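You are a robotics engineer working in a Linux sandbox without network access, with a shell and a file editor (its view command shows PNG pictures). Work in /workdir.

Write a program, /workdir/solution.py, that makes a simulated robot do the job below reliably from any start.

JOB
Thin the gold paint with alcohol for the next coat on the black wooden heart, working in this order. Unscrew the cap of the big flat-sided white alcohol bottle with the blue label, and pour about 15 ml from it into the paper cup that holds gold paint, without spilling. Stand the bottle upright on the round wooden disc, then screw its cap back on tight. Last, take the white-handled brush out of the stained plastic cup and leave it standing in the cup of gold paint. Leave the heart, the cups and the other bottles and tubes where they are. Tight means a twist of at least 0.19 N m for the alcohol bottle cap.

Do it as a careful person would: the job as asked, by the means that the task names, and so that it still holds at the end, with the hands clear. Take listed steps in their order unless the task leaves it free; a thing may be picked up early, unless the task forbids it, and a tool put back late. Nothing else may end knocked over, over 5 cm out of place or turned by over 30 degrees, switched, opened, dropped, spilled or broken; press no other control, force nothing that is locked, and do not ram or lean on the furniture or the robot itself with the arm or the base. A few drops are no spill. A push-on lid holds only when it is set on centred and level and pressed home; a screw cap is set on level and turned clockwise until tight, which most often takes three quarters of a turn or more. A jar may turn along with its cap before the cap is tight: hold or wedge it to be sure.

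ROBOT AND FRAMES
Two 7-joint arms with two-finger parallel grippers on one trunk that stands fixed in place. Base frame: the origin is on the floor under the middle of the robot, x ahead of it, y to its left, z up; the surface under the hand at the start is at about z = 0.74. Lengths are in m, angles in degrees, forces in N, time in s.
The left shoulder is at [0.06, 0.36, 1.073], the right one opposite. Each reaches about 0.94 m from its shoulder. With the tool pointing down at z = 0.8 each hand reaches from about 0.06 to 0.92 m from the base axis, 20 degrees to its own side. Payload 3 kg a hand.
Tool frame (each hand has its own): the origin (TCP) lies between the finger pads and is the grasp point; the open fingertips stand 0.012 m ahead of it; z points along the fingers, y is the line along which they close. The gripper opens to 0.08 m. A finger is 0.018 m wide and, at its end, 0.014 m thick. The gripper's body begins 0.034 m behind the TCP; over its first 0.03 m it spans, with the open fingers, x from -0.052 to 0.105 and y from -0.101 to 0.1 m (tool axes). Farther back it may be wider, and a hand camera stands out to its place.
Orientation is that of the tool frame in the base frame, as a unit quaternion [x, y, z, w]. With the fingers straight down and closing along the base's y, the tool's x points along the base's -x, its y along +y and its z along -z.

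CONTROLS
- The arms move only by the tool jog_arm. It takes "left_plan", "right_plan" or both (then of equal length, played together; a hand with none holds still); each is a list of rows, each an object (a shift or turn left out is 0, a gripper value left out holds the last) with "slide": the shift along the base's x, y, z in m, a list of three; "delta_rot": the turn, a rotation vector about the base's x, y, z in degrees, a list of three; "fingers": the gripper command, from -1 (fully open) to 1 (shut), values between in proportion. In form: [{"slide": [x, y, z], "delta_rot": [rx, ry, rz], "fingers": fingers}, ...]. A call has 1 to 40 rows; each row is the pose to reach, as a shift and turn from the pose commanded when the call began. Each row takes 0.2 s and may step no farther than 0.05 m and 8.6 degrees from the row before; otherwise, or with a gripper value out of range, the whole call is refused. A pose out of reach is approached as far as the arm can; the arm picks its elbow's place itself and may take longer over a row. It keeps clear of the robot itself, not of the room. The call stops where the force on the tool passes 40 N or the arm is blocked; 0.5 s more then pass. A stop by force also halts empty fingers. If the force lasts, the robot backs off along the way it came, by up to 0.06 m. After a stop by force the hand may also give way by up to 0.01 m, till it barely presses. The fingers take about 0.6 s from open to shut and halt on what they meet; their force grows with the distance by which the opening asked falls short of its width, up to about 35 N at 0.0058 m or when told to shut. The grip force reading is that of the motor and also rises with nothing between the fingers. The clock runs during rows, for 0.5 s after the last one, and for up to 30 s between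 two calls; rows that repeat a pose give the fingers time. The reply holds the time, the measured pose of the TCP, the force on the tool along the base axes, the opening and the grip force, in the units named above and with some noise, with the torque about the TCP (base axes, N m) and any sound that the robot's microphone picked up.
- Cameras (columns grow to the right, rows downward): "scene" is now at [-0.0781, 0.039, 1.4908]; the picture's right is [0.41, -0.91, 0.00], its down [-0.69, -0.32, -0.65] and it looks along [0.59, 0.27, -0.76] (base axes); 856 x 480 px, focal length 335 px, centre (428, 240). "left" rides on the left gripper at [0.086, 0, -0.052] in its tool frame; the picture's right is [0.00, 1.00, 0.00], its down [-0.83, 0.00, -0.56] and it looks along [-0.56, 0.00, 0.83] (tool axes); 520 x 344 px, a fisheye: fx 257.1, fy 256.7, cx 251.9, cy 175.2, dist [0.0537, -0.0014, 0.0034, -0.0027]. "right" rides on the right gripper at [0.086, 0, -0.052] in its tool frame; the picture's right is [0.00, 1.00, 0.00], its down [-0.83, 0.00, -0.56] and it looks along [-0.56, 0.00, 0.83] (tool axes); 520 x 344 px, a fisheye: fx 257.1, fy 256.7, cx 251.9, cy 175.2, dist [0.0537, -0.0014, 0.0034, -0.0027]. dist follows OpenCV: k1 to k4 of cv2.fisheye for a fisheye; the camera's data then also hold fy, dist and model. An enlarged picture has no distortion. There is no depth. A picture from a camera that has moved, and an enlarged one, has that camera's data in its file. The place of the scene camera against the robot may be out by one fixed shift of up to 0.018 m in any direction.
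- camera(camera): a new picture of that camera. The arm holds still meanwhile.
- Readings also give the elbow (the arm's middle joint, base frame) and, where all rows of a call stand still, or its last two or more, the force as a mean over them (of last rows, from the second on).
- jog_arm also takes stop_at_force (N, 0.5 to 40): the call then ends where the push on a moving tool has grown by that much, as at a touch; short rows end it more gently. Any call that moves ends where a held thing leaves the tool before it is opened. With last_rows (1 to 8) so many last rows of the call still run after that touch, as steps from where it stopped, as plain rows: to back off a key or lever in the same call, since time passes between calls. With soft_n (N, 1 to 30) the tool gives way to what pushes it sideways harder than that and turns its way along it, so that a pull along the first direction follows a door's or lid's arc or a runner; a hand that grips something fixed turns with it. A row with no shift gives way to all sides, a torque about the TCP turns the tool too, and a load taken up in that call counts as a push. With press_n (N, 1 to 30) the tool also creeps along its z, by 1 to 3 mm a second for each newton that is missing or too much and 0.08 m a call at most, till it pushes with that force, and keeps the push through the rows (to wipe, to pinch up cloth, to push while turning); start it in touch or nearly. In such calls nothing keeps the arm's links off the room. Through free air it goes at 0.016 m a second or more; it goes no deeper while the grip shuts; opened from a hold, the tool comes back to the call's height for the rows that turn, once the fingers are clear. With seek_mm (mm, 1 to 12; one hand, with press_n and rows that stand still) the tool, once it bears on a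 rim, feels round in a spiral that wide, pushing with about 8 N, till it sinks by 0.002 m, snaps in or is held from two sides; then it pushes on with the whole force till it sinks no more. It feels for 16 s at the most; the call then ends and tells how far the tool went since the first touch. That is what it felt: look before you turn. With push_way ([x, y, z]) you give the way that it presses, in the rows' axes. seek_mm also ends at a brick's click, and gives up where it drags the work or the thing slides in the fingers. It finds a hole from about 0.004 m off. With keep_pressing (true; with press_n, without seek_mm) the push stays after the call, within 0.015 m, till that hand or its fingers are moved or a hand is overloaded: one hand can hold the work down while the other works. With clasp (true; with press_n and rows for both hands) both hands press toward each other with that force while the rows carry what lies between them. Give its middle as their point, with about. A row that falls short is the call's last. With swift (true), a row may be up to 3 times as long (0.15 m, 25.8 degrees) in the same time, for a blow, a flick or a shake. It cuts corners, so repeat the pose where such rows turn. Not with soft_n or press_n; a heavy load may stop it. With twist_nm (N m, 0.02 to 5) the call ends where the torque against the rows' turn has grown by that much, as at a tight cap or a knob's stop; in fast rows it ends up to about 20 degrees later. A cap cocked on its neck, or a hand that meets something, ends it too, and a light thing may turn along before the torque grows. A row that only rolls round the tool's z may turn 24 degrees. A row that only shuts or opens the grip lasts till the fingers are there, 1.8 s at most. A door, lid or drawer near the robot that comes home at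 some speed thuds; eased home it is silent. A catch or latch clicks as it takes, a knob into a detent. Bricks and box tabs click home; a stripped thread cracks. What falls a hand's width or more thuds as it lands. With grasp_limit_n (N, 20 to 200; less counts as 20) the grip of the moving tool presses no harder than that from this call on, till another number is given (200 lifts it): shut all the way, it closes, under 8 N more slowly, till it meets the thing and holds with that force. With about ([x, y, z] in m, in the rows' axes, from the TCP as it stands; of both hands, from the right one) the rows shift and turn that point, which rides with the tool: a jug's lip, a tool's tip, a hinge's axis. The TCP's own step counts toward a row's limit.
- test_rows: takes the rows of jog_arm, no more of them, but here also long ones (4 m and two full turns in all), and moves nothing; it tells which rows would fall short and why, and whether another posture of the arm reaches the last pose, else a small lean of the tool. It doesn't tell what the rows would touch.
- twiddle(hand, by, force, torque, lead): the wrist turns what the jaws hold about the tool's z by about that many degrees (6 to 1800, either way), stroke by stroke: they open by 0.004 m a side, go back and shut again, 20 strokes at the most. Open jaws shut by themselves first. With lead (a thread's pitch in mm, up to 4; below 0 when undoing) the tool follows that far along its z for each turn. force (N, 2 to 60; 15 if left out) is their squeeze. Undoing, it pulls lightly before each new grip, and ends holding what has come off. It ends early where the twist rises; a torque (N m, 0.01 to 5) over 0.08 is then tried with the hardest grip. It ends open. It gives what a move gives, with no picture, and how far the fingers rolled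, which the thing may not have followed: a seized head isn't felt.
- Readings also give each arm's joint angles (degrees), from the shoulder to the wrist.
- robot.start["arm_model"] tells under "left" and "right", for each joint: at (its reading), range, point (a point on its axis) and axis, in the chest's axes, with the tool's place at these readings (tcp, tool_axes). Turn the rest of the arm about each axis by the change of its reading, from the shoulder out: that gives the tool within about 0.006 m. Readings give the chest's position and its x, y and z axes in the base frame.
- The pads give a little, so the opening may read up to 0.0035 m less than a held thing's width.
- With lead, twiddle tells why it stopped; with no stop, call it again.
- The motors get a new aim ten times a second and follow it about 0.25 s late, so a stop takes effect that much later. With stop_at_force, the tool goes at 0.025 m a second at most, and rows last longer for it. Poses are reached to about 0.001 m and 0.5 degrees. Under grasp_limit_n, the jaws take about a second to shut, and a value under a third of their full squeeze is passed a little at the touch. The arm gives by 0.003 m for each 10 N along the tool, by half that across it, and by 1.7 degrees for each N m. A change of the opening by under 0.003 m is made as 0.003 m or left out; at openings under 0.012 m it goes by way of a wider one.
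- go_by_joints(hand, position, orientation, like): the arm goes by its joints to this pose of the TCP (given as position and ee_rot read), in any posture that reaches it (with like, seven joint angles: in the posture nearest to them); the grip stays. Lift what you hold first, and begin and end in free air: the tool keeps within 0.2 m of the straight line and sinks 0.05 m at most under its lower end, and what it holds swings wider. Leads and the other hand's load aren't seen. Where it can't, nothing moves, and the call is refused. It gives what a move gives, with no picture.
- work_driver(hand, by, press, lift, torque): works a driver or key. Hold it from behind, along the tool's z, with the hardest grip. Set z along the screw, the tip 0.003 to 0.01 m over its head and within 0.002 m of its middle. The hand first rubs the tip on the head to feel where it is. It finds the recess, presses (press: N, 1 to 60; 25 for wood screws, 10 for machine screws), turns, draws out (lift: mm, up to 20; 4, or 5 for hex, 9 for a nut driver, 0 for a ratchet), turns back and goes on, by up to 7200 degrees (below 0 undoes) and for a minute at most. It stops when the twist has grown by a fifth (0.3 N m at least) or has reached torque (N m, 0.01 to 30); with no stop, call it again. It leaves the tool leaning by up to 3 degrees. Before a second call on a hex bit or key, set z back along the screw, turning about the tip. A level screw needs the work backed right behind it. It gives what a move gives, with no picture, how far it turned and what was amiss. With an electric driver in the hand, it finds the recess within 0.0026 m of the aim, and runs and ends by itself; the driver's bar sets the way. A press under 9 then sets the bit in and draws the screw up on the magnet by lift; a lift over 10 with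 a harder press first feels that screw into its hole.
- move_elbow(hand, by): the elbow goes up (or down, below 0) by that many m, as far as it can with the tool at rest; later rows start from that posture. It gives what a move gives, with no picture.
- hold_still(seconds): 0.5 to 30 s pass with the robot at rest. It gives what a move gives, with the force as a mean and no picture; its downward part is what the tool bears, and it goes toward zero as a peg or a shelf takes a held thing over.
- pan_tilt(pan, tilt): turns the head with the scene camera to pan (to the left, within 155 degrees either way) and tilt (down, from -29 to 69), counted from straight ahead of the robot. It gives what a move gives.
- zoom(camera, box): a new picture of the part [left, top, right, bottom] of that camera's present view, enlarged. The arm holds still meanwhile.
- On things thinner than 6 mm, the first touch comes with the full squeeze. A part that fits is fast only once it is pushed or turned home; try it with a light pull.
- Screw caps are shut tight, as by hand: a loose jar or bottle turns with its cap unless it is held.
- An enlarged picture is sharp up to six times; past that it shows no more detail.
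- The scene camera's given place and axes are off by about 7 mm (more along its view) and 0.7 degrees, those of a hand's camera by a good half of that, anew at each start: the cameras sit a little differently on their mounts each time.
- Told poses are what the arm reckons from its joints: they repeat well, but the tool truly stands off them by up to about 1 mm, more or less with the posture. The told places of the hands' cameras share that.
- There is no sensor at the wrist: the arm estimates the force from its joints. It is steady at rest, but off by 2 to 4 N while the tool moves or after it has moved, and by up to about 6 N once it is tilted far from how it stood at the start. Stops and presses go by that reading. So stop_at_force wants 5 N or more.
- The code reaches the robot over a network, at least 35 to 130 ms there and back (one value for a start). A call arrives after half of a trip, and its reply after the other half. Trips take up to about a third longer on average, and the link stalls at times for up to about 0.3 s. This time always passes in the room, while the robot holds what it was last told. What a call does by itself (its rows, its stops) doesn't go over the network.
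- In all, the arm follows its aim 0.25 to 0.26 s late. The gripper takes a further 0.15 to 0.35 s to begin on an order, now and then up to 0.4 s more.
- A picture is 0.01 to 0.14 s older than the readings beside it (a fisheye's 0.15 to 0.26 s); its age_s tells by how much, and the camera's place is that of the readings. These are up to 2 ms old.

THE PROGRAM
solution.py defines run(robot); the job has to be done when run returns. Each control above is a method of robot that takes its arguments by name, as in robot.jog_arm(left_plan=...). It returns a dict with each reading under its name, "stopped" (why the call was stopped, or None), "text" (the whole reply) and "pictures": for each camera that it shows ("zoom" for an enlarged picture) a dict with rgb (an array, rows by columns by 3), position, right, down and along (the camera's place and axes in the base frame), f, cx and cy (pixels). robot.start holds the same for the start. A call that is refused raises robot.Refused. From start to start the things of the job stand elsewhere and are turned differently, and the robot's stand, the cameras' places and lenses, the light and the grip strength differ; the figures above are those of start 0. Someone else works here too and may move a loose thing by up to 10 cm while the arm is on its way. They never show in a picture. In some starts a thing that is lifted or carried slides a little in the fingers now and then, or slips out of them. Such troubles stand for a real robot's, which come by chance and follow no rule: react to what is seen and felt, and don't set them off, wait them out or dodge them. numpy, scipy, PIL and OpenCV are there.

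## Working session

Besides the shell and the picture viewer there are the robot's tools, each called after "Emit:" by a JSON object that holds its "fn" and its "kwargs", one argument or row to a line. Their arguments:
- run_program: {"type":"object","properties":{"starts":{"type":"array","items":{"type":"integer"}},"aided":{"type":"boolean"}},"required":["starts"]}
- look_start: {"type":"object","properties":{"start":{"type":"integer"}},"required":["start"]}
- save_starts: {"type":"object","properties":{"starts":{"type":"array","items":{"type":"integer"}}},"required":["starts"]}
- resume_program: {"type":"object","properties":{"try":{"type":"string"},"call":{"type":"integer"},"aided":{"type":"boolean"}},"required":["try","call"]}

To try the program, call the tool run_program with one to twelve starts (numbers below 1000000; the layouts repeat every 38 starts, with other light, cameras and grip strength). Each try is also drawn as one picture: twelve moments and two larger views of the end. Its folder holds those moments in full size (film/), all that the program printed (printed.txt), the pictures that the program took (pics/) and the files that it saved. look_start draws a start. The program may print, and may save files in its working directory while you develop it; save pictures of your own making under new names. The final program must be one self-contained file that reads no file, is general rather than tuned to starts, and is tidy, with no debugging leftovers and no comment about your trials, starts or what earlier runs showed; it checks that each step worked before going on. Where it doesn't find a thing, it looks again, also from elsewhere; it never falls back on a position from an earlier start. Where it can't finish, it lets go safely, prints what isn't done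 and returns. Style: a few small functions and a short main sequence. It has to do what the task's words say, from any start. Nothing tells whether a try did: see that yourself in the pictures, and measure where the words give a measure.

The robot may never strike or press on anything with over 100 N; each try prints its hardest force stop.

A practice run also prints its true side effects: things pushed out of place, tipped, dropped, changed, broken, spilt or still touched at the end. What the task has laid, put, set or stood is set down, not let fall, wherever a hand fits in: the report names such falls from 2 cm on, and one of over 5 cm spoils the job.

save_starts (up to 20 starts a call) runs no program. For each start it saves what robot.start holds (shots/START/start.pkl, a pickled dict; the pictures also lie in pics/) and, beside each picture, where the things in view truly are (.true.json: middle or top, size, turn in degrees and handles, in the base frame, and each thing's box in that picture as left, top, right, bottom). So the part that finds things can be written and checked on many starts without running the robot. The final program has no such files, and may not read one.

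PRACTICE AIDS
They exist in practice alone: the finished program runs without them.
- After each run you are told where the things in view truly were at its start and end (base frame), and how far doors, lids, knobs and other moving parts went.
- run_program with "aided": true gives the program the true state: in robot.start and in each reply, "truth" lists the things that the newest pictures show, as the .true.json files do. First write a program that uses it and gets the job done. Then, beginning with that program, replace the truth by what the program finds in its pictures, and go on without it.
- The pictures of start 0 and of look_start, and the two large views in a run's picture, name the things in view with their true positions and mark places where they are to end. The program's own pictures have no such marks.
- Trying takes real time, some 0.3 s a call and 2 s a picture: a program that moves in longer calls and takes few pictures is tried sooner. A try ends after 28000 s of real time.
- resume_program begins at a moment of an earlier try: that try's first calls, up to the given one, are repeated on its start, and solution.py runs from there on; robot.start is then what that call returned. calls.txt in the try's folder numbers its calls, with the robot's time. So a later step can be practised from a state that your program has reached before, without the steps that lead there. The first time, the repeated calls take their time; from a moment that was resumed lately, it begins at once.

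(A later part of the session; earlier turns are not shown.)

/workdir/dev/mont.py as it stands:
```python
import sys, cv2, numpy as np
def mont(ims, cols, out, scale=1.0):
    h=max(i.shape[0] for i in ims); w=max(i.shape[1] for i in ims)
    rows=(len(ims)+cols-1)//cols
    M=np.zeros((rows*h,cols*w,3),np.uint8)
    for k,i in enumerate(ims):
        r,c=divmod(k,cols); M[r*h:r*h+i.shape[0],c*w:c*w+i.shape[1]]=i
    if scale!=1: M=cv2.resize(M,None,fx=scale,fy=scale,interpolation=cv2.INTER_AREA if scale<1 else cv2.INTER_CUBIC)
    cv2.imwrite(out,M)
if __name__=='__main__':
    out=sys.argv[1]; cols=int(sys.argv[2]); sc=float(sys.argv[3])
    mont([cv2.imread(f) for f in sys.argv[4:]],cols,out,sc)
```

View /workdir/dev/m0.png

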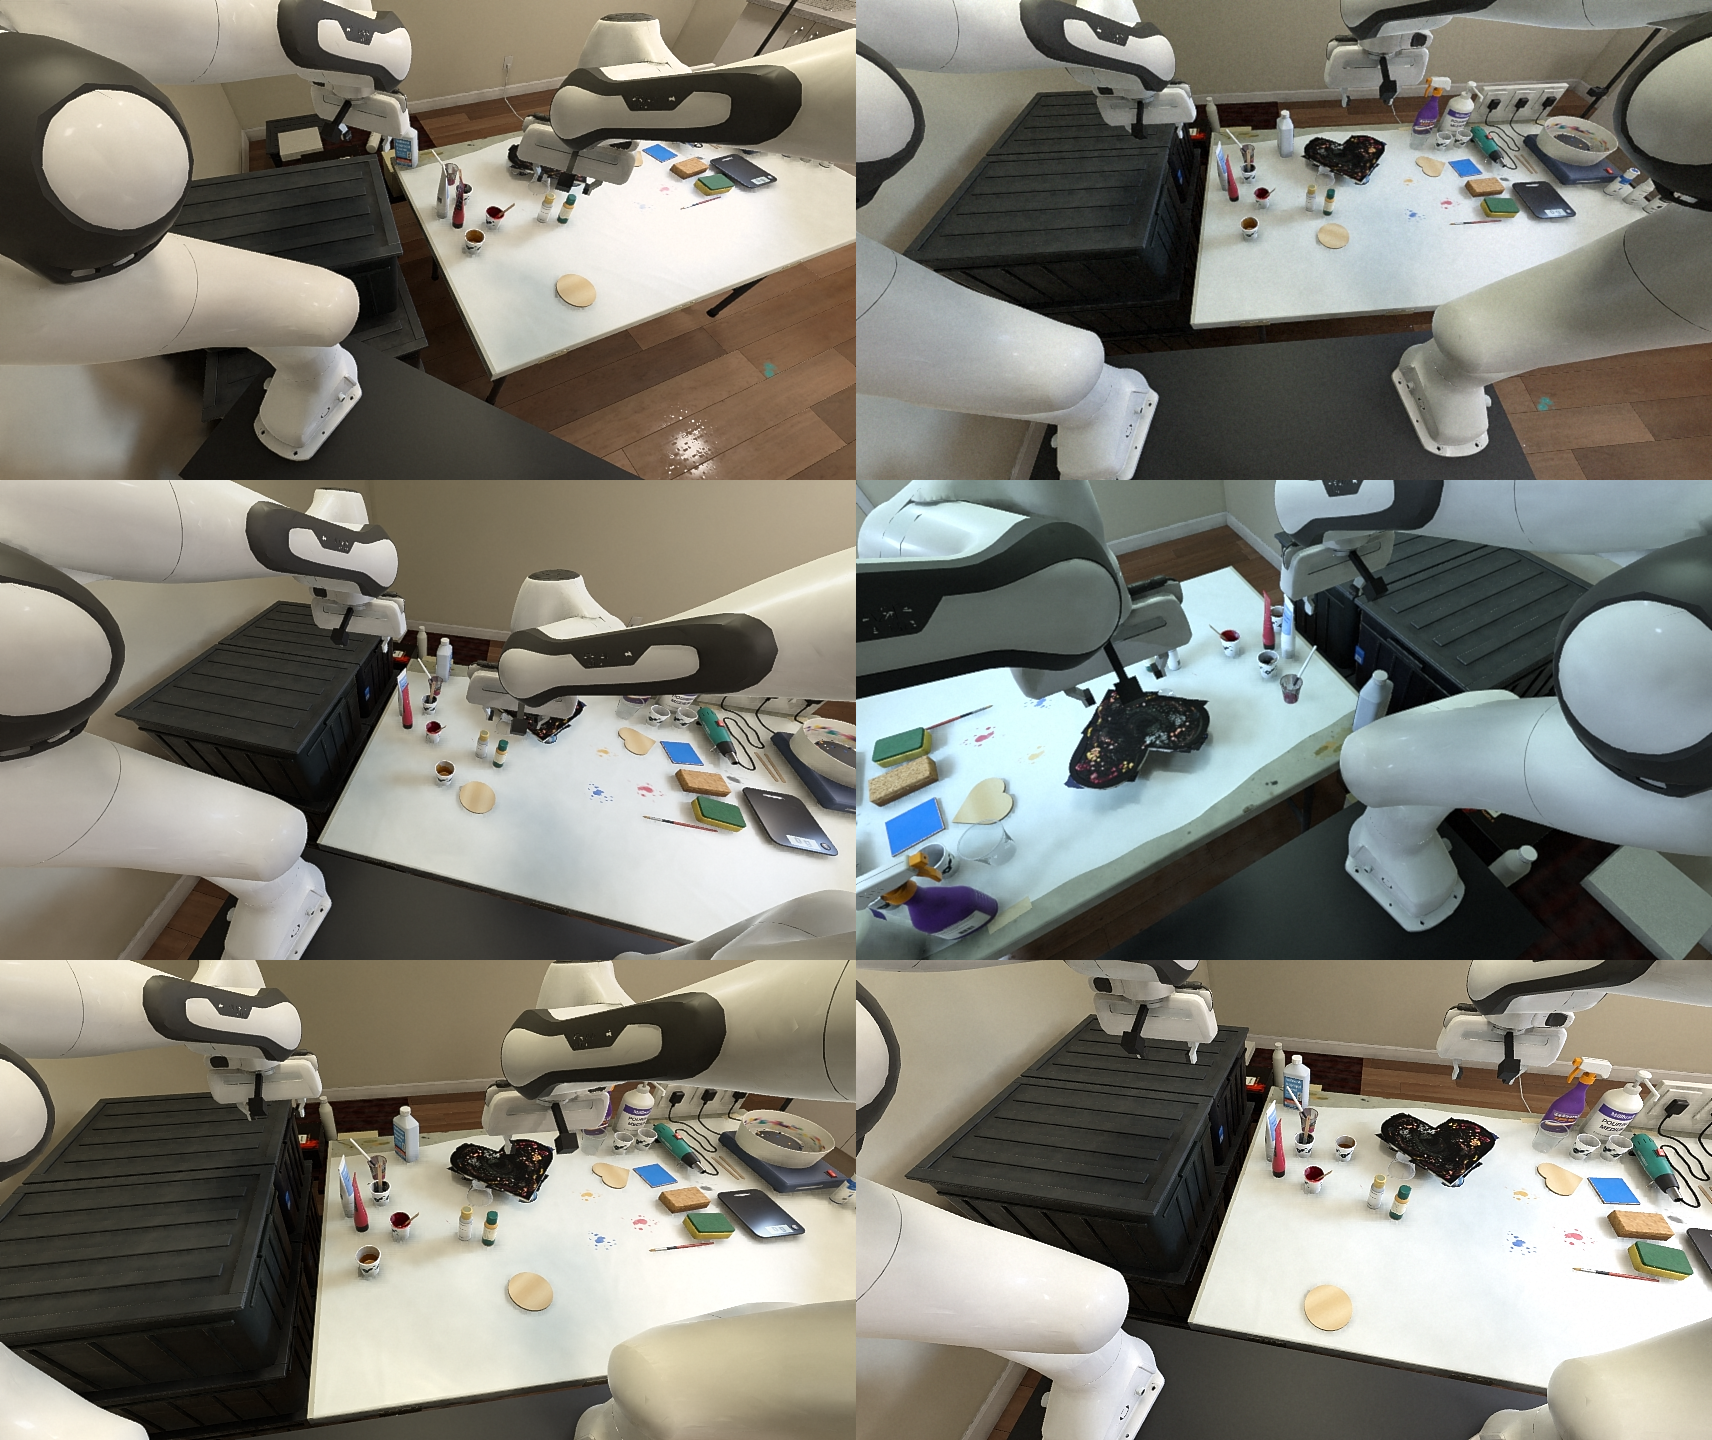

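```bash
cd /workdir; cat > dev/truth.py <<'E'
import json,pickle,glob,numpy as np
def things(s):
    T={}
    for c in ['scene','left','right']:
        for t in json.load(open(f'/workdir/shots/{s}/pics/000_{c}.true.json'))['things']: T[t['name']]=t
    return T
def start(s): return pickle.load(open(f'/workdir/shots/{s}/start.pkl','rb'))
E
python3 - <<'E'
import sys; sys.path.insert(0,'dev')
from truth import *
names=set()
for s in range(38):
    T=things(s); names|=set(T)
print(names)
for s in range(38):
    T=things(s); d=start(s)
    b=T['art brush']; a=np.radians(b['yaw']-179); R=np.array([[np.cos(a),np.sin(a)],[-np.sin(a),np.cos(a)]])
    def g(n):
        t=T.get(n)
        if not t: return None
        p=R@(np.array(t['centre'][:2])-b['centre'][:2])
        return f"({p[0]:.3f},{p[1]:.3f})"
    rb=R@(-np.array(b['centre'][:2]))
    print(s,'rob',rb.round(2),round(np.degrees(-a)),'B',g('alcohol bottle'),'C',g('gold paint cup'),'D',g('round blank'),'redtube',g('red paint tube'),'tex',g('texture paste tube'),'redcup',g('red paint cup'),'pearl',g('pearl paint bottle'),'gold',g('gold paint bottle'))
for s in range(38):
    d=start(s); print(s,d['left_position'],d['right_position'],d['left_ee_rot'],d['right_ee_rot'],d['chest position'],d['pictures']['scene']['position'],d['pictures']['scene']['f'],d['pictures']['left']['f'])
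T=things(3)
for t in T.values(): print(t)
E
```

```text
{'red paint tube', 'red stir stick', 'tote lid', 'alcohol bottle', 'gold paint bottle', 'painted heart', 'pouring cup', 'silver stir stick', 'silver paint cup', 'portion cup', 'art brush', 'gold paint cap', 'red paint cup', 'tube cap', 'pearl paint bottle', 'gold paint cup', 'pearl paint cap', 'texture paste tube', 'round blank', 'pearl paint flip lid', 'alcohol sprayer trigger', 'gold paint flip lid', 'alcohol bottle cap', 'stained cup'}
0 rob [-0.82  0.27] 315 B (0.151,0.082) C (-0.303,0.023) D (-0.520,-0.173) redtube (-0.199,0.027) tex (-0.142,0.056) redcup (-0.237,-0.071) pearl (-0.265,-0.231) gold (-0.290,-0.287)
1 rob [-0.87 -0.08] 0 B (0.048,-0.171) C (-0.364,-0.029) D (-0.390,-0.289) redtube (-0.199,0.027) tex (-0.142,0.056) redcup (-0.237,-0.072) pearl (-0.265,-0.231) gold (-0.290,-0.287)
2 rob [-0.82 -0.23] 0 B (0.109,-0.034) C (-0.386,-0.139) D (-0.420,-0.240) redtube (-0.199,0.027) tex (-0.142,0.056) redcup (-0.237,-0.072) pearl (-0.265,-0.231) gold (-0.290,-0.287)
3 rob [ 0.48 -0.43] 180 B (0.170,0.084) C (-0.258,0.094) D (-0.434,-0.213) redtube (-0.199,0.027) tex (-0.142,0.056) redcup None pearl None gold None
4 rob [-0.82 -0.03] 0 B (0.093,-0.120) C (-0.336,0.010) D (-0.445,-0.345) redtube (-0.199,0.027) tex (-0.142,0.056) redcup None pearl (-0.265,-0.231) gold (-0.290,-0.287)
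5 rob [-0.82 -0.13] 0 B (0.114,0.031) C (-0.103,-0.142) D (-0.561,-0.147) redtube (-0.199,0.027) tex (-0.142,0.056) redcup None pearl (-0.265,-0.231) gold (-0.290,-0.287)
6 rob [-0.82 -0.13] 0 B (0.113,0.078) C (-0.337,-0.132) D (-0.534,-0.018) redtube (-0.199,0.027) tex (-0.142,0.056) redcup None pearl (-0.265,-0.231) gold (-0.290,-0.287)
7 rob [-0.82 -0.23] 0 B (0.142,0.068) C (-0.282,0.079) D (-0.447,-0.335) redtube (-0.198,0.027) tex (-0.142,0.056) redcup None pearl (-0.265,-0.231) gold (-0.290,-0.287)
8 rob [-0.82  0.27] 315 B (0.152,-0.110) C (-0.346,-0.207) D (-0.561,0.018) redtube (-0.199,0.026) tex (-0.142,0.056) redcup (-0.237,-0.071) pearl (-0.265,-0.231) gold (-0.290,-0.287)
9 rob [-0.82 -0.23] 0 B (0.111,-0.076) C (-0.158,-0.129) D (-0.586,-0.207) redtube (-0.198,0.027) tex (-0.142,0.056) redcup None pearl None gold (-0.290,-0.287)
10 rob [-0.82 -0.08] 0 B (0.084,-0.151) C (-0.343,-0.147) D (-0.572,-0.249) redtube (-0.199,0.027) tex (-0.142,0.056) redcup (-0.237,-0.072) pearl None gold (-0.290,-0.287)
11 rob [-0.87 -0.13] 0 B (-0.053,-0.128) C (-0.387,-0.067) D (-0.580,-0.165) redtube (-0.199,0.027) tex (-0.142,0.056) redcup None pearl (-0.265,-0.231) gold (-0.290,-0.287)
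12 rob [-0.87 -0.13] 0 B (0.076,0.088) C (-0.054,-0.147) D (-0.576,0.022) redtube (-0.199,0.027) tex (-0.142,0.056) redcup (-0.237,-0.072) pearl (-0.265,-0.231) gold (-0.290,-0.287)
13 rob [-0.82 -0.13] 0 B (0.108,-0.019) C (-0.323,0.000) D (-0.472,-0.283) redtube (-0.199,0.027) tex (-0.142,0.056) redcup None pearl (-0.265,-0.231) gold (-0.290,-0.287)
14 rob [-0.87 -0.13] 0 B (-0.051,-0.142) C (-0.311,0.090) D (-0.421,0.029) redtube (-0.199,0.027) tex (-0.142,0.056) redcup None pearl (-0.265,-0.231) gold (-0.290,-0.287)
15 rob [-0.82 -0.13] 0 B (0.092,-0.063) C (-0.035,-0.116) D (-0.552,-0.189) redtube (-0.199,0.027) tex (-0.142,0.056) redcup None pearl (-0.265,-0.231) gold (-0.290,-0.287)
16 rob [-0.82 -0.13] 0 B (0.072,-0.154) C (-0.327,-0.092) D (-0.436,-0.278) redtube (-0.199,0.027) tex (-0.142,0.056) redcup None pearl (-0.265,-0.231) gold (-0.290,-0.287)
17 rob [ 0.43 -0.48] 180 B (0.191,-0.139) C (-0.062,-0.159) D (-0.482,-0.123) redtube (-0.199,0.027) tex (-0.143,0.056) redcup None pearl None gold None
18 rob [-0.82 -0.23] 0 B (0.133,-0.005) C (-0.096,-0.117) D (-0.395,-0.004) redtube (-0.199,0.027) tex (-0.142,0.056) redcup None pearl (-0.265,-0.231) gold (-0.290,-0.287)
19 rob [-0.82 -0.13] 0 B (0.050,0.071) C (-0.310,0.046) D (-0.567,-0.274) redtube (-0.199,0.027) tex (-0.142,0.056) redcup None pearl (-0.265,-0.231) gold (-0.290,-0.287)
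20 rob [-0.82 -0.08] 0 B (0.072,-0.112) C (-0.396,0.004) D (-0.412,-0.170) redtube (-0.199,0.027) tex (-0.142,0.056) redcup (-0.237,-0.072) pearl (-0.265,-0.231) gold (-0.290,-0.287)
21 rob [-0.82 -0.13] 0 B (0.092,-0.049) C (-0.325,-0.158) D (-0.484,0.046) redtube (-0.199,0.027) tex (-0.142,0.056) redcup None pearl (-0.265,-0.231) gold (-0.290,-0.287)
22 rob [-0.82  0.27] 0 B (0.144,-0.125) C (-0.136,-0.139) D (-0.503,-0.096) redtube (-0.199,0.027) tex (-0.142,0.056) redcup (-0.237,-0.072) pearl (-0.265,-0.231) gold (-0.290,-0.287)
23 rob [-0.82 -0.18] 0 B (-0.026,-0.144) C (-0.049,0.102) D (-0.553,-0.024) redtube (-0.199,0.027) tex (-0.142,0.056) redcup None pearl (-0.265,-0.231) gold (-0.290,-0.287)
24 rob [-0.82 -0.23] 0 B (0.124,0.011) C (-0.063,-0.147) D (-0.412,-0.288) redtube (-0.199,0.027) tex (-0.142,0.056) redcup None pearl (-0.265,-0.231) gold (-0.290,-0.287)
25 rob [-0.82 -0.13] 0 B (0.107,0.063) C (-0.117,-0.134) D (-0.591,-0.018) redtube (-0.199,0.027) tex (-0.142,0.056) redcup None pearl (-0.265,-0.231) gold (-0.290,-0.287)
26 rob [ 0.48 -0.43] 180 B (0.129,-0.172) C (-0.061,-0.155) D (-0.427,-0.328) redtube None tex (-0.142,0.056) redcup None pearl None gold None
27 rob [-0.82  0.27] 315 B (0.176,0.045) C (-0.290,0.095) D (-0.555,-0.185) redtube (-0.199,0.026) tex (-0.142,0.056) redcup (-0.237,-0.071) pearl None gold None
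28 rob [-0.82 -0.23] 0 B (0.143,0.091) C (-0.307,0.087) D (-0.525,-0.039) redtube (-0.199,0.027) tex (-0.142,0.056) redcup (-0.237,-0.072) pearl (-0.265,-0.231) gold (-0.290,-0.287)
29 rob [-0.82  0.07] 0 B (0.124,-0.150) C (-0.302,0.070) D (-0.534,-0.120) redtube (-0.199,0.027) tex (-0.142,0.056) redcup None pearl (-0.265,-0.231) gold (-0.290,-0.287)
30 rob [-0.82 -0.03] 0 B (0.109,-0.158) C (-0.146,-0.134) D (-0.528,-0.302) redtube (-0.199,0.027) tex (-0.142,0.056) redcup (-0.237,-0.072) pearl None gold None
31 rob [-0.82 -0.23] 0 B (0.137,0.016) C (0.026,-0.140) D (-0.574,-0.082) redtube (-0.198,0.027) tex (-0.142,0.056) redcup (-0.236,-0.072) pearl (-0.265,-0.231) gold (-0.290,-0.287)
32 rob [-0.82 -0.23] 0 B (0.133,-0.006) C (-0.288,0.060) D (-0.590,-0.129) redtube (-0.198,0.027) tex (-0.142,0.056) redcup (-0.236,-0.072) pearl (-0.265,-0.231) gold (-0.290,-0.287)
33 rob [-0.87  0.22] 315 B (0.120,-0.074) C (-0.288,0.068) D (-0.595,-0.171) redtube (-0.199,0.027) tex (-0.143,0.055) redcup None pearl (-0.265,-0.231) gold (-0.290,-0.287)
34 rob [-0.82 -0.13] 0 B (0.117,0.016) C (-0.043,-0.136) D (-0.553,-0.199) redtube (-0.199,0.027) tex (-0.142,0.056) redcup None pearl (-0.265,-0.231) gold (-0.290,-0.287)
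35 rob [-0.82 -0.43] 0 B (0.140,-0.111) C (-0.363,-0.038) D (-0.576,-0.167) redtube (-0.199,0.027) tex None redcup None pearl (-0.266,-0.231) gold (-0.291,-0.287)
36 rob [ 0.53 -0.38] 180 B (0.135,-0.002) C (-0.316,-0.005) D (-0.417,-0.054) redtube None tex (-0.142,0.056) redcup None pearl (-0.265,-0.231) gold None
37 rob [ 0.53 -0.38] 180 B (0.180,-0.162) C (0.001,-0.167) D (-0.428,-0.162) redtube (-0.199,0.027) tex (-0.142,0.056) redcup None pearl None gold None
0 [0.4304, 0.4347, 1.0952] [0.5168, 0.0314, 1.0622] [0.0, 1.0, 0.0, 0.0] [0.0, 1.0, 0.0, 0.0] [0.0001, 0.0, 1.0729] [-0.0781  0.039   1.4908] 335.2 257.1
1 [0.5911, 0.2501, 1.0603] [0.5551, -0.2419, 1.1435] [0.0, 1.0, 0.0, 0.001] [0.0, 1.0, 0.0, 0.0] [0.0001, 0.0, 1.0731] [-0.0745 -0.0058  1.4851] 295.2 257.1
2 [0.4974, 0.3124, 1.122] [0.408, -0.0428, 1.0504] [0.0, 1.0, 0.0, 0.0] [-0.002, 1.0, 0.0, 0.001] [-0.0001, 0.0, 1.0731] [-0.0673  0.0236  1.4981] 301.3 257.1
3 [0.3321, -0.0517, 1.1188] [0.3808, -0.4311, 1.0848] [0.0, 1.0, 0.001, 0.0] [0.0, 1.0, 0.0, 0.0] [-0.0001, 0.0001, 1.0731] [-0.0847 -0.049   1.4893] 395.3 257.1
4 [0.6601, 0.1971, 1.0733] [0.4574, -0.2825, 1.0926] [0.001, 1.0, 0.0, 0.0] [0.0, 1.0, 0.0, 0.001] [0.0002, -0.0, 1.0731] [-0.0641 -0.0132  1.5   ] 386.3 257.1
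5 [0.5186, 0.3456, 1.1289] [0.6283, -0.2453, 1.0828] [0.0, 1.0, 0.0, 0.0] [0.001, 1.0, 0.0, 0.0] [-0.0, -0.0001, 1.0729] [-0.0725  0.0171  1.4892] 374.7 257.1
6 [0.587, 0.3395, 1.0747] [0.5451, -0.0681, 1.1335] [0.001, 1.0, 0.001, 0.0] [0.0, 1.0, 0.0, 0.0] [-0.0001, 0.0001, 1.073] [-0.0785  0.0476  1.4956] 308.1 257.1
7 [0.4593, 0.4171, 1.0893] [0.6418, -0.1047, 1.145] [0.001, 1.0, 0.0, 0.0] [0.0, 1.0, 0.0, 0.0] [0.0001, 0.0, 1.073] [-0.0599  0.0126  1.5072] 286.2 257.1
8 [0.5034, 0.3531, 1.0875] [0.6343, -0.0338, 1.0439] [0.0, 1.0, 0.0, 0.0] [0.0, 1.0, 0.0, 0.0] [-0.0, 0.0001, 1.073] [-0.0634 -0.0132  1.5011] 323.6 257.1
9 [0.5146, 0.33, 1.1134] [0.6575, -0.1638, 1.1279] [0.0, 1.0, 0.0, 0.0] [0.0, 1.0, 0.0, 0.0] [-0.0, -0.0001, 1.073] [-0.0707 -0.0163  1.4912] 344.0 257.1
10 [0.613, 0.1356, 1.119] [0.486, -0.2313, 1.1433] [0.0, 1.0, 0.0, 0.0] [0.0, 1.0, 0.0, 0.001] [0.0002, 0.0, 1.0728] [-0.0775 -0.0458  1.4956] 316.9 257.1
11 [0.5694, 0.3448, 1.0386] [0.5724, -0.2716, 1.0474] [0.0, 1.0, 0.0, 0.0] [0.0, 1.0, 0.0, 0.0] [-0.0, 0.0, 1.0729] [-0.0694  0.004   1.4911] 325.3 257.1
12 [0.495, 0.2749, 1.0663] [0.5063, -0.1488, 1.0953] [0.0, 1.0, 0.0, 0.0] [0.002, 1.0, 0.001, 0.0] [-0.0, 0.0001, 1.073] [-0.0758 -0.012   1.4843] 368.6 257.1
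13 [0.5646, 0.3367, 1.1363] [0.5316, -0.1523, 1.132] [0.0, 1.0, 0.0, 0.001] [0.0, 1.0, 0.0, 0.0] [-0.0, -0.0002, 1.0728] [-0.0661  0.0216  1.4993] 336.4 257.1
14 [0.5622, 0.3787, 1.0672] [0.5205, -0.1796, 1.1277] [0.0, 1.0, 0.0, 0.0] [0.002, 1.0, 0.001, 0.0] [0.0001, 0.0, 1.0731] [-0.0725  0.0143  1.4885] 322.5 257.1
15 [0.467, 0.2677, 1.1419] [0.5755, -0.2129, 1.137] [0.0, 1.0, 0.0, 0.0] [0.0, 1.0, -0.001, 0.0] [0.0, -0.0001, 1.0728] [-0.0687 -0.0019  1.4922] 318.5 257.1
16 [0.5417, 0.224, 1.0893] [0.5102, -0.1618, 1.0457] [0.0, 1.0, 0.0, 0.0] [0.001, 1.0, 0.0, 0.0] [-0.0001, 0.0001, 1.0731] [-0.0722 -0.0145  1.4891] 342.3 257.1
17 [0.407, -0.0538, 1.1025] [0.3054, -0.4689, 1.0962] [0.0, 1.0, 0.0, 0.0] [-0.001, 1.0, 0.002, -0.001] [0.0, 0.0001, 1.073] [-0.1016 -0.0609  1.4821] 350.7 257.1
18 [0.5119, 0.4014, 1.0787] [0.4054, -0.0633, 1.0748] [0.0, 1.0, 0.0, 0.0] [0.0, 1.0, 0.0, 0.0] [0.0001, 0.0, 1.0729] [-0.0656 -0.0172  1.4987] 325.2 257.1
19 [0.5748, 0.3311, 1.0977] [0.5506, -0.1635, 1.0403] [-0.001, 1.0, 0.0, 0.0] [0.001, 1.0, 0.0, 0.0] [-0.0002, -0.0, 1.073] [-0.0757 -0.0182  1.4856] 387.4 257.1
20 [0.4862, 0.2059, 1.1174] [0.5072, -0.2151, 1.1155] [0.002, 1.0, 0.001, 0.001] [-0.002, 1.0, -0.001, 0.001] [0.0001, 0.0, 1.0728] [-0.0676 -0.0366  1.5039] 382.4 257.1
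21 [0.5296, 0.2999, 1.1085] [0.6049, -0.1575, 1.1365] [0.001, 1.0, 0.0, -0.001] [0.0, 1.0, 0.0, 0.0] [0.0001, -0.0001, 1.0728] [-0.0777  0.0296  1.4868] 352.9 257.1
22 [0.515, 0.0096, 1.0907] [0.4096, -0.5305, 1.0822] [0.0, 1.0, 0.0, 0.0] [0.001, 1.0, 0.0, 0.0] [-0.0001, 0.0001, 1.073] [-0.0704 -0.0107  1.4906] 334.0 257.1
23 [0.5729, 0.3673, 1.0873] [0.5227, -0.1197, 1.1022] [0.0, 1.0, 0.0, 0.0] [0.0, 1.0, 0.001, 0.0] [-0.0002, -0.0, 1.0729] [-0.0754  0.0366  1.4928] 312.9 257.1
24 [0.5354, 0.3814, 1.0441] [0.4804, -0.0673, 1.0424] [0.0, 1.0, 0.0, 0.0] [0.001, 1.0, 0.0, -0.001] [-0.0001, 0.0001, 1.0729] [-0.0736  0.0353  1.4945] 329.4 257.1
25 [0.4513, 0.3367, 1.0416] [0.554, -0.1608, 1.1439] [0.0, 1.0, 0.0, 0.0] [0.0, 1.0, 0.0, 0.0] [0.0001, -0.0001, 1.0729] [-0.08    0.0465  1.493 ] 377.6 257.1
26 [0.4842, -0.0179, 1.0795] [0.3205, -0.401, 1.0736] [0.0, 1.0, -0.001, 0.001] [-0.001, 1.0, 0.0, 0.0] [-0.0002, 0.0001, 1.0731] [-0.0939 -0.0567  1.4855] 330.4 257.1
27 [0.4311, 0.421, 1.1105] [0.4072, 0.0486, 1.1088] [0.0, 1.0, 0.0, 0.0] [-0.002, 1.0, -0.001, -0.002] [0.0002, 0.0001, 1.073] [-0.0664  0.0355  1.5051] 384.2 257.1
28 [0.4156, 0.5035, 1.0815] [0.4845, -0.0213, 1.1065] [0.0, 1.0, 0.0, 0.0] [0.0, 1.0, 0.0, 0.0] [-0.0, -0.0002, 1.073] [-0.0721  0.0201  1.4905] 357.6 257.1
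29 [0.5641, 0.1735, 1.0617] [0.5105, -0.3623, 1.0509] [0.0, 1.0, 0.0, 0.0] [-0.001, 1.0, 0.0, 0.0] [-0.0, 0.0001, 1.0729] [-0.0722 -0.016   1.4892] 379.9 257.1
30 [0.6141, 0.1392, 1.0601] [0.449, -0.3152, 1.1087] [0.0, 1.0, 0.0, 0.0] [0.0, 1.0, 0.0, 0.0] [0.0, 0.0, 1.0729] [-0.0794 -0.0207  1.4822] 293.1 257.1
31 [0.48, 0.3048, 1.1358] [0.4818, -0.0516, 1.1203] [0.0, 1.0, -0.001, 0.001] [-0.001, 1.0, 0.0, 0.0] [0.0, 0.0, 1.073] [-0.0669  0.0077  1.4948] 371.7 257.1
32 [0.457, 0.3204, 1.0425] [0.5378, -0.0345, 1.1063] [0.0, 1.0, 0.0, 0.0] [-0.001, 1.0, -0.001, 0.0] [-0.0002, -0.0001, 1.0729] [-7.5500e-02  1.1000e-03  1.4837e+00] 322.5 257.1
33 [0.4334, 0.4961, 1.1119] [0.4851, 0.0145, 1.1048] [-0.001, 1.0, 0.0, 0.0] [0.0, 1.0, 0.0, 0.0] [0.0001, 0.0002, 1.073] [-0.0766  0.0098  1.483 ] 295.8 257.1
34 [0.5846, 0.3513, 1.1376] [0.6358, -0.2252, 1.1417] [0.001, 1.0, -0.001, 0.0] [0.0, 1.0, 0.0, 0.001] [-0.0, -0.0001, 1.0728] [-7.1400e-02  1.3000e-03  1.4886e+00] 375.6 257.1
35 [0.3633, 0.4253, 1.1082] [0.539, 0.0065, 1.0472] [0.001, 1.0, 0.0, 0.0] [0.0, 1.0, 0.0, 0.0] [-0.0, 0.0, 1.0729] [-0.0906  0.0534  1.4864] 397.1 257.1
36 [0.5781, -0.0401, 1.1186] [0.3921, -0.4744, 1.1409] [0.0, 1.0, 0.0, 0.0] [0.0, 1.0, 0.0, -0.001] [-0.0002, -0.0, 1.0731] [-0.0804 -0.053   1.4972] 286.2 257.1
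37 [0.4849, -0.0226, 1.0741] [0.432, -0.4385, 1.0458] [-0.001, 1.0, 0.0, 0.0] [0.0, 1.0, 0.0, 0.001] [-0.0, -0.0, 1.0732] [-0.0808 -0.0232  1.4814] 300.1 257.1
{'name': 'alcohol bottle', 'centre': [0.308, -0.517, 0.823], 'size': [0.076, 0.051, 0.166], 'yaw': 111.0, 'tilt': 0, 'foot_top_z': [0.74, 0.906], 'box': [124, 1, 220, 72]}
{'name': 'gold paint cup', 'centre': [0.736, -0.527, 0.768], 'size': [0.054, 0.054, 0.056], 'yaw': 74.0, 'tilt': 0, 'foot_top_z': [0.74, 0.796], 'box': [192, 229, 220, 264]}
{'name': 'round blank', 'centre': [0.912, -0.22, 0.743], 'size': [0.1, 0.1, 0.006], 'yaw': -67.0, 'tilt': 0, 'foot_top_z': [0.74, 0.746], 'box': [308, 264, 341, 287]}
{'name': 'art brush', 'centre': [0.478, -0.433, 0.814], 'size': [0.008, 0.008, 0.16], 'yaw': -1.0, 'tilt': 30, 'foot_top_z': [0.743, 0.885], 'box': [215, 135, 273, 183]}
{'name': 'alcohol bottle cap', 'centre': [0.308, -0.517, 0.902], 'size': [0.029, 0.029, 0.015], 'yaw': 111.0, 'tilt': 0, 'foot_top_z': [0.894, 0.909], 'box': [133, 22, 173, 59]}
{'name': 'stained cup', 'centre': [0.478, -0.407, 0.771], 'size': [0.052, 0.052, 0.061], 'yaw': 159.0, 'tilt': 0, 'foot_top_z': [0.74, 0.801], 'box': [247, 123, 284, 165]}
{'name': 'silver stir stick', 'centre': [0.568, -0.403, 0.791], 'size': [0.01, 0.002, 0.114], 'yaw': -93.0, 'tilt': 36, 'foot_top_z': [0.744, 0.838]}
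{'name': 'texture paste tube', 'centre': [0.62, -0.489, 0.837], 'size': [0.055, 0.039, 0.157], 'yaw': -11.0, 'tilt': 180, 'foot_top_z': [0.759, 0.916], 'box': [208, 200, 231, 282]}
{'name': 'silver paint cup', 'centre': [0.586, -0.405, 0.768], 'size': [0.054, 0.054, 0.056], 'yaw': 166.0, 'tilt': 0, 'foot_top_z': [0.74, 0.796], 'box': [248, 175, 282, 215]}
{'name': 'painted heart', 'centre': [0.553, -0.043, 0.795], 'size': [0.343, 0.282, 0.007], 'yaw': 90.0, 'tilt': 0, 'foot_top_z': [0.792, 0.799], 'box': [372, 109, 507, 238]}
{'name': 'portion cup', 'centre': [0.495, -0.138, 0.766], 'size': [0.072, 0.072, 0.052], 'yaw': -28.0, 'tilt': 180, 'foot_top_z': [0.74, 0.792], 'box': [385, 124, 414, 158]}
{'name': 'red paint tube', 'centre': [0.677, -0.46, 0.83], 'size': [0.045, 0.037, 0.157], 'yaw': -7.0, 'tilt': 180, 'foot_top_z': [0.752, 0.909], 'box': [227, 219, 246, 294]}
{'name': 'alcohol sprayer trigger', 'centre': [0.335, 0.294, 0.92], 'handles': [[0.335, 0.288, 0.915]], 'moves': 'turns', 'axis': [1.0, 0.0, 0.0], 'pivot': [0.335, 0.299, 0.943], 'now': -0.0, 'shut_open': [0.0, 20.0]}
{'name': 'tube cap', 'centre': [0.677, -0.46, 0.751], 'size': [0.035, 0.035, 0.022], 'yaw': -7.0, 'tilt': 180, 'foot_top_z': [0.74, 0.762], 'box': [228, 212, 245, 222]}
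```

```bash
cd /workdir; cat > solution.py <<'E'
import numpy as np, time, os
def proj(p,X):
    d=np.array(X)-p['position']
    return p['cx']+p['f']*d@p['right']/(d@p['along']), p['cy']+p['f']*d@p['down']/(d@p['along'])
def run(robot):
    print(os.getcwd(), os.listdir('.'), [m for m in dir(robot) if not m.startswith('_')])
    s=robot.start
    tr=s.get('truth'); print(type(tr)); print(tr)
    T={t['name']:t for t in (tr['things'] if isinstance(tr,dict) else tr)}
    p=s['pictures']['scene']
    for n in ['alcohol bottle','gold paint cup','art brush','round blank']:
        u,v=proj(p,T[n]['centre'])
        t=time.time()
        r=robot.zoom(camera='scene',box=[int(u-70),int(v-45),int(u+70),int(v+45)])
        print(n,time.time()-t,r['text'],{k:(v.shape if k=='rgb' else v) for k,v in r['pictures']['zoom'].items()})
    t=time.time()
    r=robot.jog_arm(left_plan=[{'slide':[0.02,0,0]},{'slide':[0.04,0,0]}])
    print(time.time()-t,r['text'],list(r['pictures']),list(r))
    t=time.time()
    r=robot.test_rows(left_plan=[{'slide':[0.4,0,-0.1]},{'slide':[0.5,0,0]}])
    print(time.time()-t,r['text'],list(r))
    t=time.time()
    r=robot.hold_still(seconds=1)
    print(time.time()-t,r['text'],list(r))
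    t=time.time()
    r=robot.camera(camera='left')
    print(time.time()-t,r['text'],list(r))
    r=robot.zoom(camera='left',box=[200,150,330,236])
    print(r['text'],{k:(v.shape if k=='rgb' else v) for k,v in r['pictures']['zoom'].items()})
    r=robot.pan_tilt(pan=0,tilt=45)
    print(r['text'],list(r['pictures']))
E
```

```text
(no output)
```

Emit:
{"fn": "run_program", "kwargs": {
  "starts": [5],
  "aided": true
}}

```text
start 5: the program ran to its end; ended at 5 s after 10 calls; force stops 0; side effects: none; picture: runs/003_start5/film.png
truly, at the start (base frame, m): alcohol bottle middle [0.936, 0.164, 0.823], turned -101.0 degrees; gold paint cup middle [0.719, -0.009, 0.768], turned 84.0 degrees; round blank middle [0.261, -0.014, 0.743], turned -50.0 degrees; art brush middle [0.822, 0.133, 0.814], turned 179.0 degrees; gold paint flip lid middle [0.532, -0.154, 0.836], turned to -0.0 degrees (shut 0.0, open 150.0); gold paint cap middle [0.532, -0.154, 0.824], turned -1.0 degrees; pearl paint flip lid middle [0.557, -0.098, 0.836], turned to -0.0 degrees (shut 0.0, open 150.0); pearl paint cap middle [0.557, -0.098, 0.824], turned -5.0 degrees; painted heart middle [0.747, -0.257, 0.795], turned -90.0 degrees; portion cup middle [0.691, -0.299, 0.766], turned 157.0 degrees; portion cup middle [0.694, -0.171, 0.766], turned 161.0 degrees; gold paint bottle middle [0.532, -0.154, 0.784], turned -1.0 degrees; pearl paint bottle middle [0.557, -0.098, 0.784], turned -5.0 degrees; portion cup middle [0.805, -0.162, 0.766], turned 152.0 degrees; texture paste tube middle [0.68, 0.189, 0.837], turned 169.0 degrees; red paint tube middle [0.623, 0.16, 0.83], turned 173.0 degrees
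truly, at the end (base frame, m): alcohol bottle middle [0.936, 0.164, 0.823], turned -101.0 degrees; gold paint cup middle [0.719, -0.009, 0.768], turned 84.0 degrees; round blank middle [0.261, -0.014, 0.743], turned -50.0 degrees; art brush middle [0.822, 0.133, 0.814], turned 179.0 degrees; gold paint flip lid middle [0.532, -0.154, 0.836], turned to -0.0 degrees (shut 0.0, open 150.0); gold paint cap middle [0.532, -0.154, 0.824], turned -1.0 degrees; pearl paint flip lid middle [0.557, -0.098, 0.836], turned to -0.0 degrees (shut 0.0, open 150.0); pearl paint cap middle [0.557, -0.098, 0.824], turned -5.0 degrees; painted heart middle [0.747, -0.257, 0.795], turned -90.0 degrees; portion cup middle [0.691, -0.299, 0.766], turned 157.0 degrees; portion cup middle [0.694, -0.171, 0.766], turned 161.0 degrees; gold paint bottle middle [0.532, -0.154, 0.784], turned -1.0 degrees; pearl paint bottle middle [0.557, -0.098, 0.784], turned -5.0 degrees; texture paste tube middle [0.68, 0.189, 0.837], turned 169.0 degrees; red paint tube middle [0.623, 0.16, 0.83], turned 173.0 degrees; portion cup middle [0.805, -0.162, 0.766], turned 152.0 degrees
truly, parts that move: gold paint flip lid turns from 0 (shut) to 150 (open) degrees: -0 at the start, -0 to -0 on the way, -0 at the end; pearl paint flip lid turns from 0 (shut) to 150 (open) degrees: -0 at the start, -0 to -0 on the way, -0 at the end
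ched; short by 0.121 m and 0.0 degrees; no clear posture reaches the last pose from here) ['stopped', 'text', 'left hand would fall short', 'truth', 'pictures']
0.8656866550445557 clock: 3.4
left_position: [0.5585, 0.3452, 1.1284]
left_ee_rot: [0.0, 1.0, 0.0, 0.0]
left_wrist_force: [1.4, -1.3, -0.8]
left_mean force: [1.41, -1.32, -0.79]
left_ft_torque: [0.17, 0.29, -0.1]
left_opening: 0.0799
left_grip_force: 0.0
left_joint angles: [0.8, -10.6, 0.9, 122.0, 0.2, 68.6, 1.5]
left_elbow: [0.083, 0.3579, 1.3989]
right_position: [0.6283, -0.2454, 1.0828]
right_ee_rot: [0.001, 1.0, 0.0, 0.0]
right_wrist_force: [1.6, 1.1, 0.6]
right_mean force: [1.63, 1.15, 0.47]
right_ft_torque: [-0.21, 0.13, 0.08]
right_opening: 0.0799
right_grip_force: 0.1
right_joint angles: [6.6, 5.0, 4.9, 110.5, -0.5, 64.6, 11.8]
right_elbow: [0.168, -0.34, 1.381]
chest position: [-0.0, -0.0001, 1.0729]
chest axes: [[1.0, 0.0, 0.0], [0.0, 1.0, 0.0], [0.0, 0.0, 1.0]]
head pan, tilt: [10.6, 50.6] ['stopped', 'text', 'clock', 'left_position', 'left_ee_rot', 'left_wrist_force', 'left_mean force', 'left_ft_torque', 'left_opening', 'left_grip_force', 'left_joint angles', 'left_elbow', 'right_position', 'right_ee_rot', 'right_wrist_force', 'right_mean force', 'right_ft_torque', 'right_opening', 'right_grip_force', 'right_joint angles', 'right_elbow', 'chest position', 'chest axes', 'head pan, tilt', 'truth', 'pictures']
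0.7927253246307373 taken ['stopped', 'text', 'taken', 'truth', 'pictures']
3.86 times; it has an f, cx and cy of its own {'position': array([0.471 , 0.346 , 1.1805]), 'right': array([6.0e-04, 1.0e+00, 1.5e-03]), 'down': array([ 0.8268, -0.0013,  0.5626]), 'along': array([ 0.5626,  0.0009, -0.8268]), 'f': 991.3, 'cx': 205.7, 'cy': 187.2, 'age_s': 0.181, 'rgb': (520, 520, 3)}
clock: 5.0
left_position: [0.5585, 0.3452, 1.1284]
left_ee_rot: [0.001, 1.0, 0.0, 0.0]
left_wrist_force: [1.4, -1.3, -0.7]
left_ft_torque: [0.16, 0.27, -0.11]
left_opening: 0.0799
left_grip_force: 0.0
left_joint angles: [0.8, -10.6, 0.9, 122.0, 0.2, 68.6, 1.5]
left_elbow: [0.083, 0.3579, 1.3989]
right_position: [0.6283, -0.2454, 1.0828]
right_ee_rot: [0.001, 1.0, 0.0, 0.0]
right_wrist_force: [1.6, 1.0, 0.3]
right_ft_torque: [-0.19, 0.13, 0.09]
right_opening: 0.0799
right_grip_force: 0.1
right_joint angles: [6.6, 5.0, 4.9, 110.5, -0.5, 64.6, 11.8]
right_elbow: [0.168, -0.34, 1.381]
chest position: [-0.0, -0.0001, 1.0729]
chest axes: [[1.0, 0.0, 0.0], [0.0, 1.0, 0.0], [0.0, 0.0, 1.0]]
head pan, tilt: [0.1, 45.0] []
```

```bash
cd /workdir; ls -R runs/003_start5; cat runs/003_start5/calls.txt; head -c 6000 runs/003_start5/printed.txt | cut -c1-600
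```

```text
runs/003_start5:
calls.txt
film
film.png
pics
printed.txt
solution.py

runs/003_start5/film:
00_0s.png
01_0s.png
02_0s.png
03_5s.png
04_5s.png
05_5s.png
06_5s.png
07_5s.png
08_5s.png
09_5s.png
10_5s.png
11_5s.png

runs/003_start5/pics:
000_left.json
000_left.png
000_right.json
000_right.png
000_scene.json
000_scene.png
001_zoom.json
001_zoom.png
002_zoom.json
002_zoom.png
003_zoom.json
003_zoom.png
004_zoom.json
004_zoom.png
008_left.json
008_left.png
009_zoom.json
009_zoom.png
1 0.1 s zoom
2 0.3 s zoom
3 0.4 s zoom
4 0.6 s zoom
5 1.6 s jog_arm
6 1.8 s test_rows
7 3.4 s hold_still
8 3.6 s camera
9 3.7 s zoom
10 5.0 s pan_tilt
/workdir/runs/003_start5 ['.link', 'solution.py', 'printed.txt', 'pics'] ['Refused', 'start']
<class 'list'>
[{'name': 'alcohol bottle', 'centre': [0.936, 0.164, 0.823], 'size': [0.076, 0.051, 0.166], 'yaw': -101.0, 'tilt': 0, 'foot_top_z': [0.74, 0.906]}, {'name': 'gold paint cup', 'centre': [0.719, -0.009, 0.768], 'size': [0.054, 0.054, 0.056], 'yaw': 84.0, 'tilt': 0, 'foot_top_z': [0.74, 0.796]}, {'name': 'round blank', 'centre': [0.261, -0.014, 0.743], 'size': [0.1, 0.1, 0.006], 'yaw': -50.0, 'tilt': 0, 'foot_top_z': [0.74, 0.746]}, {'name': 'art brush', 'centre': [0.822, 0.133, 0.814], 'size': [0.008, 0.008, 0.16], 'yaw': 179.0, 'tilt': 30, 'foot_top_z': [0.743, 0.885]}, {'name': 'gold paint fli
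alcohol bottle 1.215027093887329 5.33 times; it has an f, cx and cy of its own {'position': array([-0.0725,  0.0171,  1.4892]), 'right': array([ 0.1833, -0.9831,  0.    ]), 'down': array([-0.7592, -0.1416, -0.6353]), 'along': array([ 0.6245,  0.1164, -0.7723]), 'f': 1998.6, 'cx': 364.0, 'cy': 869.3, 'age_s': 0.029, 'rgb': (480, 856, 3)}
gold paint cup 0.7688531875610352 5.33 times; it has an f, cx and cy of its own {'position': array([-0.0725,  0.0171,  1.4892]), 'right': array([ 0.1833, -0.9831,  0.    ]), 'down': array([-0.7592, -0.1416, -0.6353]), 'along': array([ 0.6245,  0.1165, -0.7723]), 'f': 1998.6, 'cx': 108.0, 'cy': 506.7, 'age_s': 0.036, 'rgb': (480, 856, 3)}
art brush 0.588932991027832 5.33 times; it has an f, cx and cy of its own {'position': array([-0.0725,  0.0171,  1.4892]), 'right': array([ 0.1833, -0.9831,  0.    ]), 'down': array([-0.7592, -0.1416, -0.6353]), 'along': array([ 0.6245,  0.1164, -0.7723]), 'f': 1998.6, 'cx': 337.3, 'cy': 730.7, 'age_s': 0.03, 'rgb': (480, 856, 3)}
round blank 0.5165486335754395 5.33 times; it has an f, cx and cy of its own {'position': array([-0.0725,  0.0171,  1.4892]), 'right': array([ 0.1833, -0.9831,  0.    ]), 'down': array([-0.7592, -0.1415, -0.6353]), 'along': array([ 0.6245,  0.1164, -0.7723]), 'f': 1998.6, 'cx': 198.7, 'cy': -336.0, 'age_s': 0.024, 'rgb': (480, 856, 3)}
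0.6252443790435791 clock: 1.6
left_position: [0.5586, 0.3453, 1.1284]
left_ee_rot: [0.0, 1.0, 0.0, -0.001]
left_wrist_force: [1.0, -0.4, -1.3]
left_ft_torque: [0.06, 0.24, -0.14]
left_opening: 0.0799
left_grip_force: 0.1
left_joint angles: [0.8, -10.5, 0.8, 121.8, 0.2, 68.8, 1.5]
left_elbow: [0.084, 0.358, 1.399]
right_position: [0.6281, -0.2454, 1.0828]
right_ee_rot: [0.001, 1.0, 0.0, 0.0]
right_wrist_force: [1.6, 1.2, 0.6]
right_ft_torque: [-0.21, 0.13, 0.08]
right_opening: 0.0799
right_grip_force: 0.2
right_joint angles: [6.7, 5.0, 4.9, 110.5, -0.5, 64.6, 11.8]
right_elbow: [0.168, -0.34, 1.381]
left joints allow a turn about the tool's z of: [210.0, -120.0]
chest position: [-0.0002, -0.0001, 1.0729]
chest axes: [[1.0, 0.0, 0.0002], [0.0, 1.0, 0.0], [-0.0002, 0.0, 1.0]]
head pan, tilt: [10.6, 50.6] [] ['stopped', 'text', 'clock', 'left_position', 'left_ee_rot', 'left_wrist_force', 'left_ft_torque', 'left_opening', 'left_grip_force', 'left_joint angles', 'left_elbow', 'right_position', 'right_ee_rot', 'right_wrist_force', 'right_ft_torque', 'right_opening', 'right_grip_force', 'right_joint angles', 'right_elbow', "left joints allow a turn about the tool's z of", 'chest position', 'chest axes', 'head pan, tilt', 'truth', 'pictures']
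0.33707404136657715 left hand would fall short: row 1, 2 (row 1: the arm is stretched; short by 0.121 m and 0.0 degrees; no clear posture reaches the last pose from here) ['stopped', 'text', 'left hand would fall short', 'truth', 'pictures']
0.8656866550445557 clock: 3.4
left_position: [0.5585, 0.3452, 1.1284]
left_ee_rot: [0.0, 1.0, 0.0, 0.0]
left_wrist_force: [1.4, -1.3, -0.8]
left_mean force: [1.41, -1.32, -0.79]
left_ft_torque: [0.17, 0.29, -0.1]
left_opening: 0.0799
left_grip_force: 0.0
left_joint angles: [0.8, -10.6, 0.9, 122.0, 0.2, 68.6, 1.5]
left_elbow: [0.083, 0.3579, 1.3989]
right_position: [0.6283, -0.2454, 1.0828]
right_ee_rot: [0.001, 1.0, 0.0, 0.0]
right_wrist_force: [1.6, 1.1, 0.6]
right_mean force: [1.63, 1.15, 0.47]
right_ft_torque: [-0.21, 0.13, 0.08]
righ
```

View /workdir/runs/003_start5/film.png

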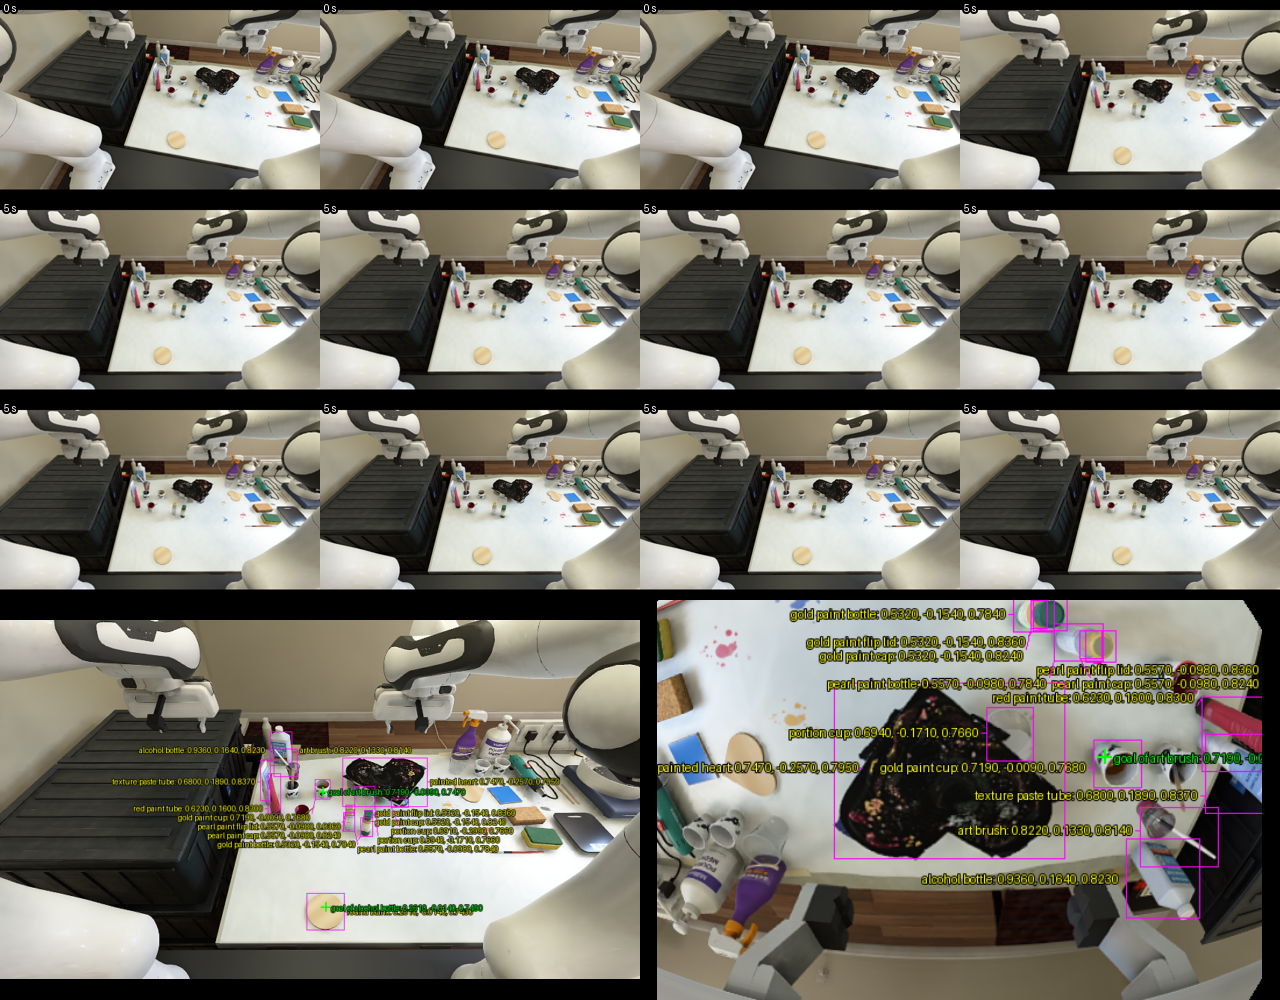

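```bash
cd /workdir; python3 dev/mont.py dev/m0.png 2 1 runs/003_start5/pics/00{1,2,3,4,9}_zoom.png runs/003_start5/pics/008_left.png
```

```text
(no output)
```

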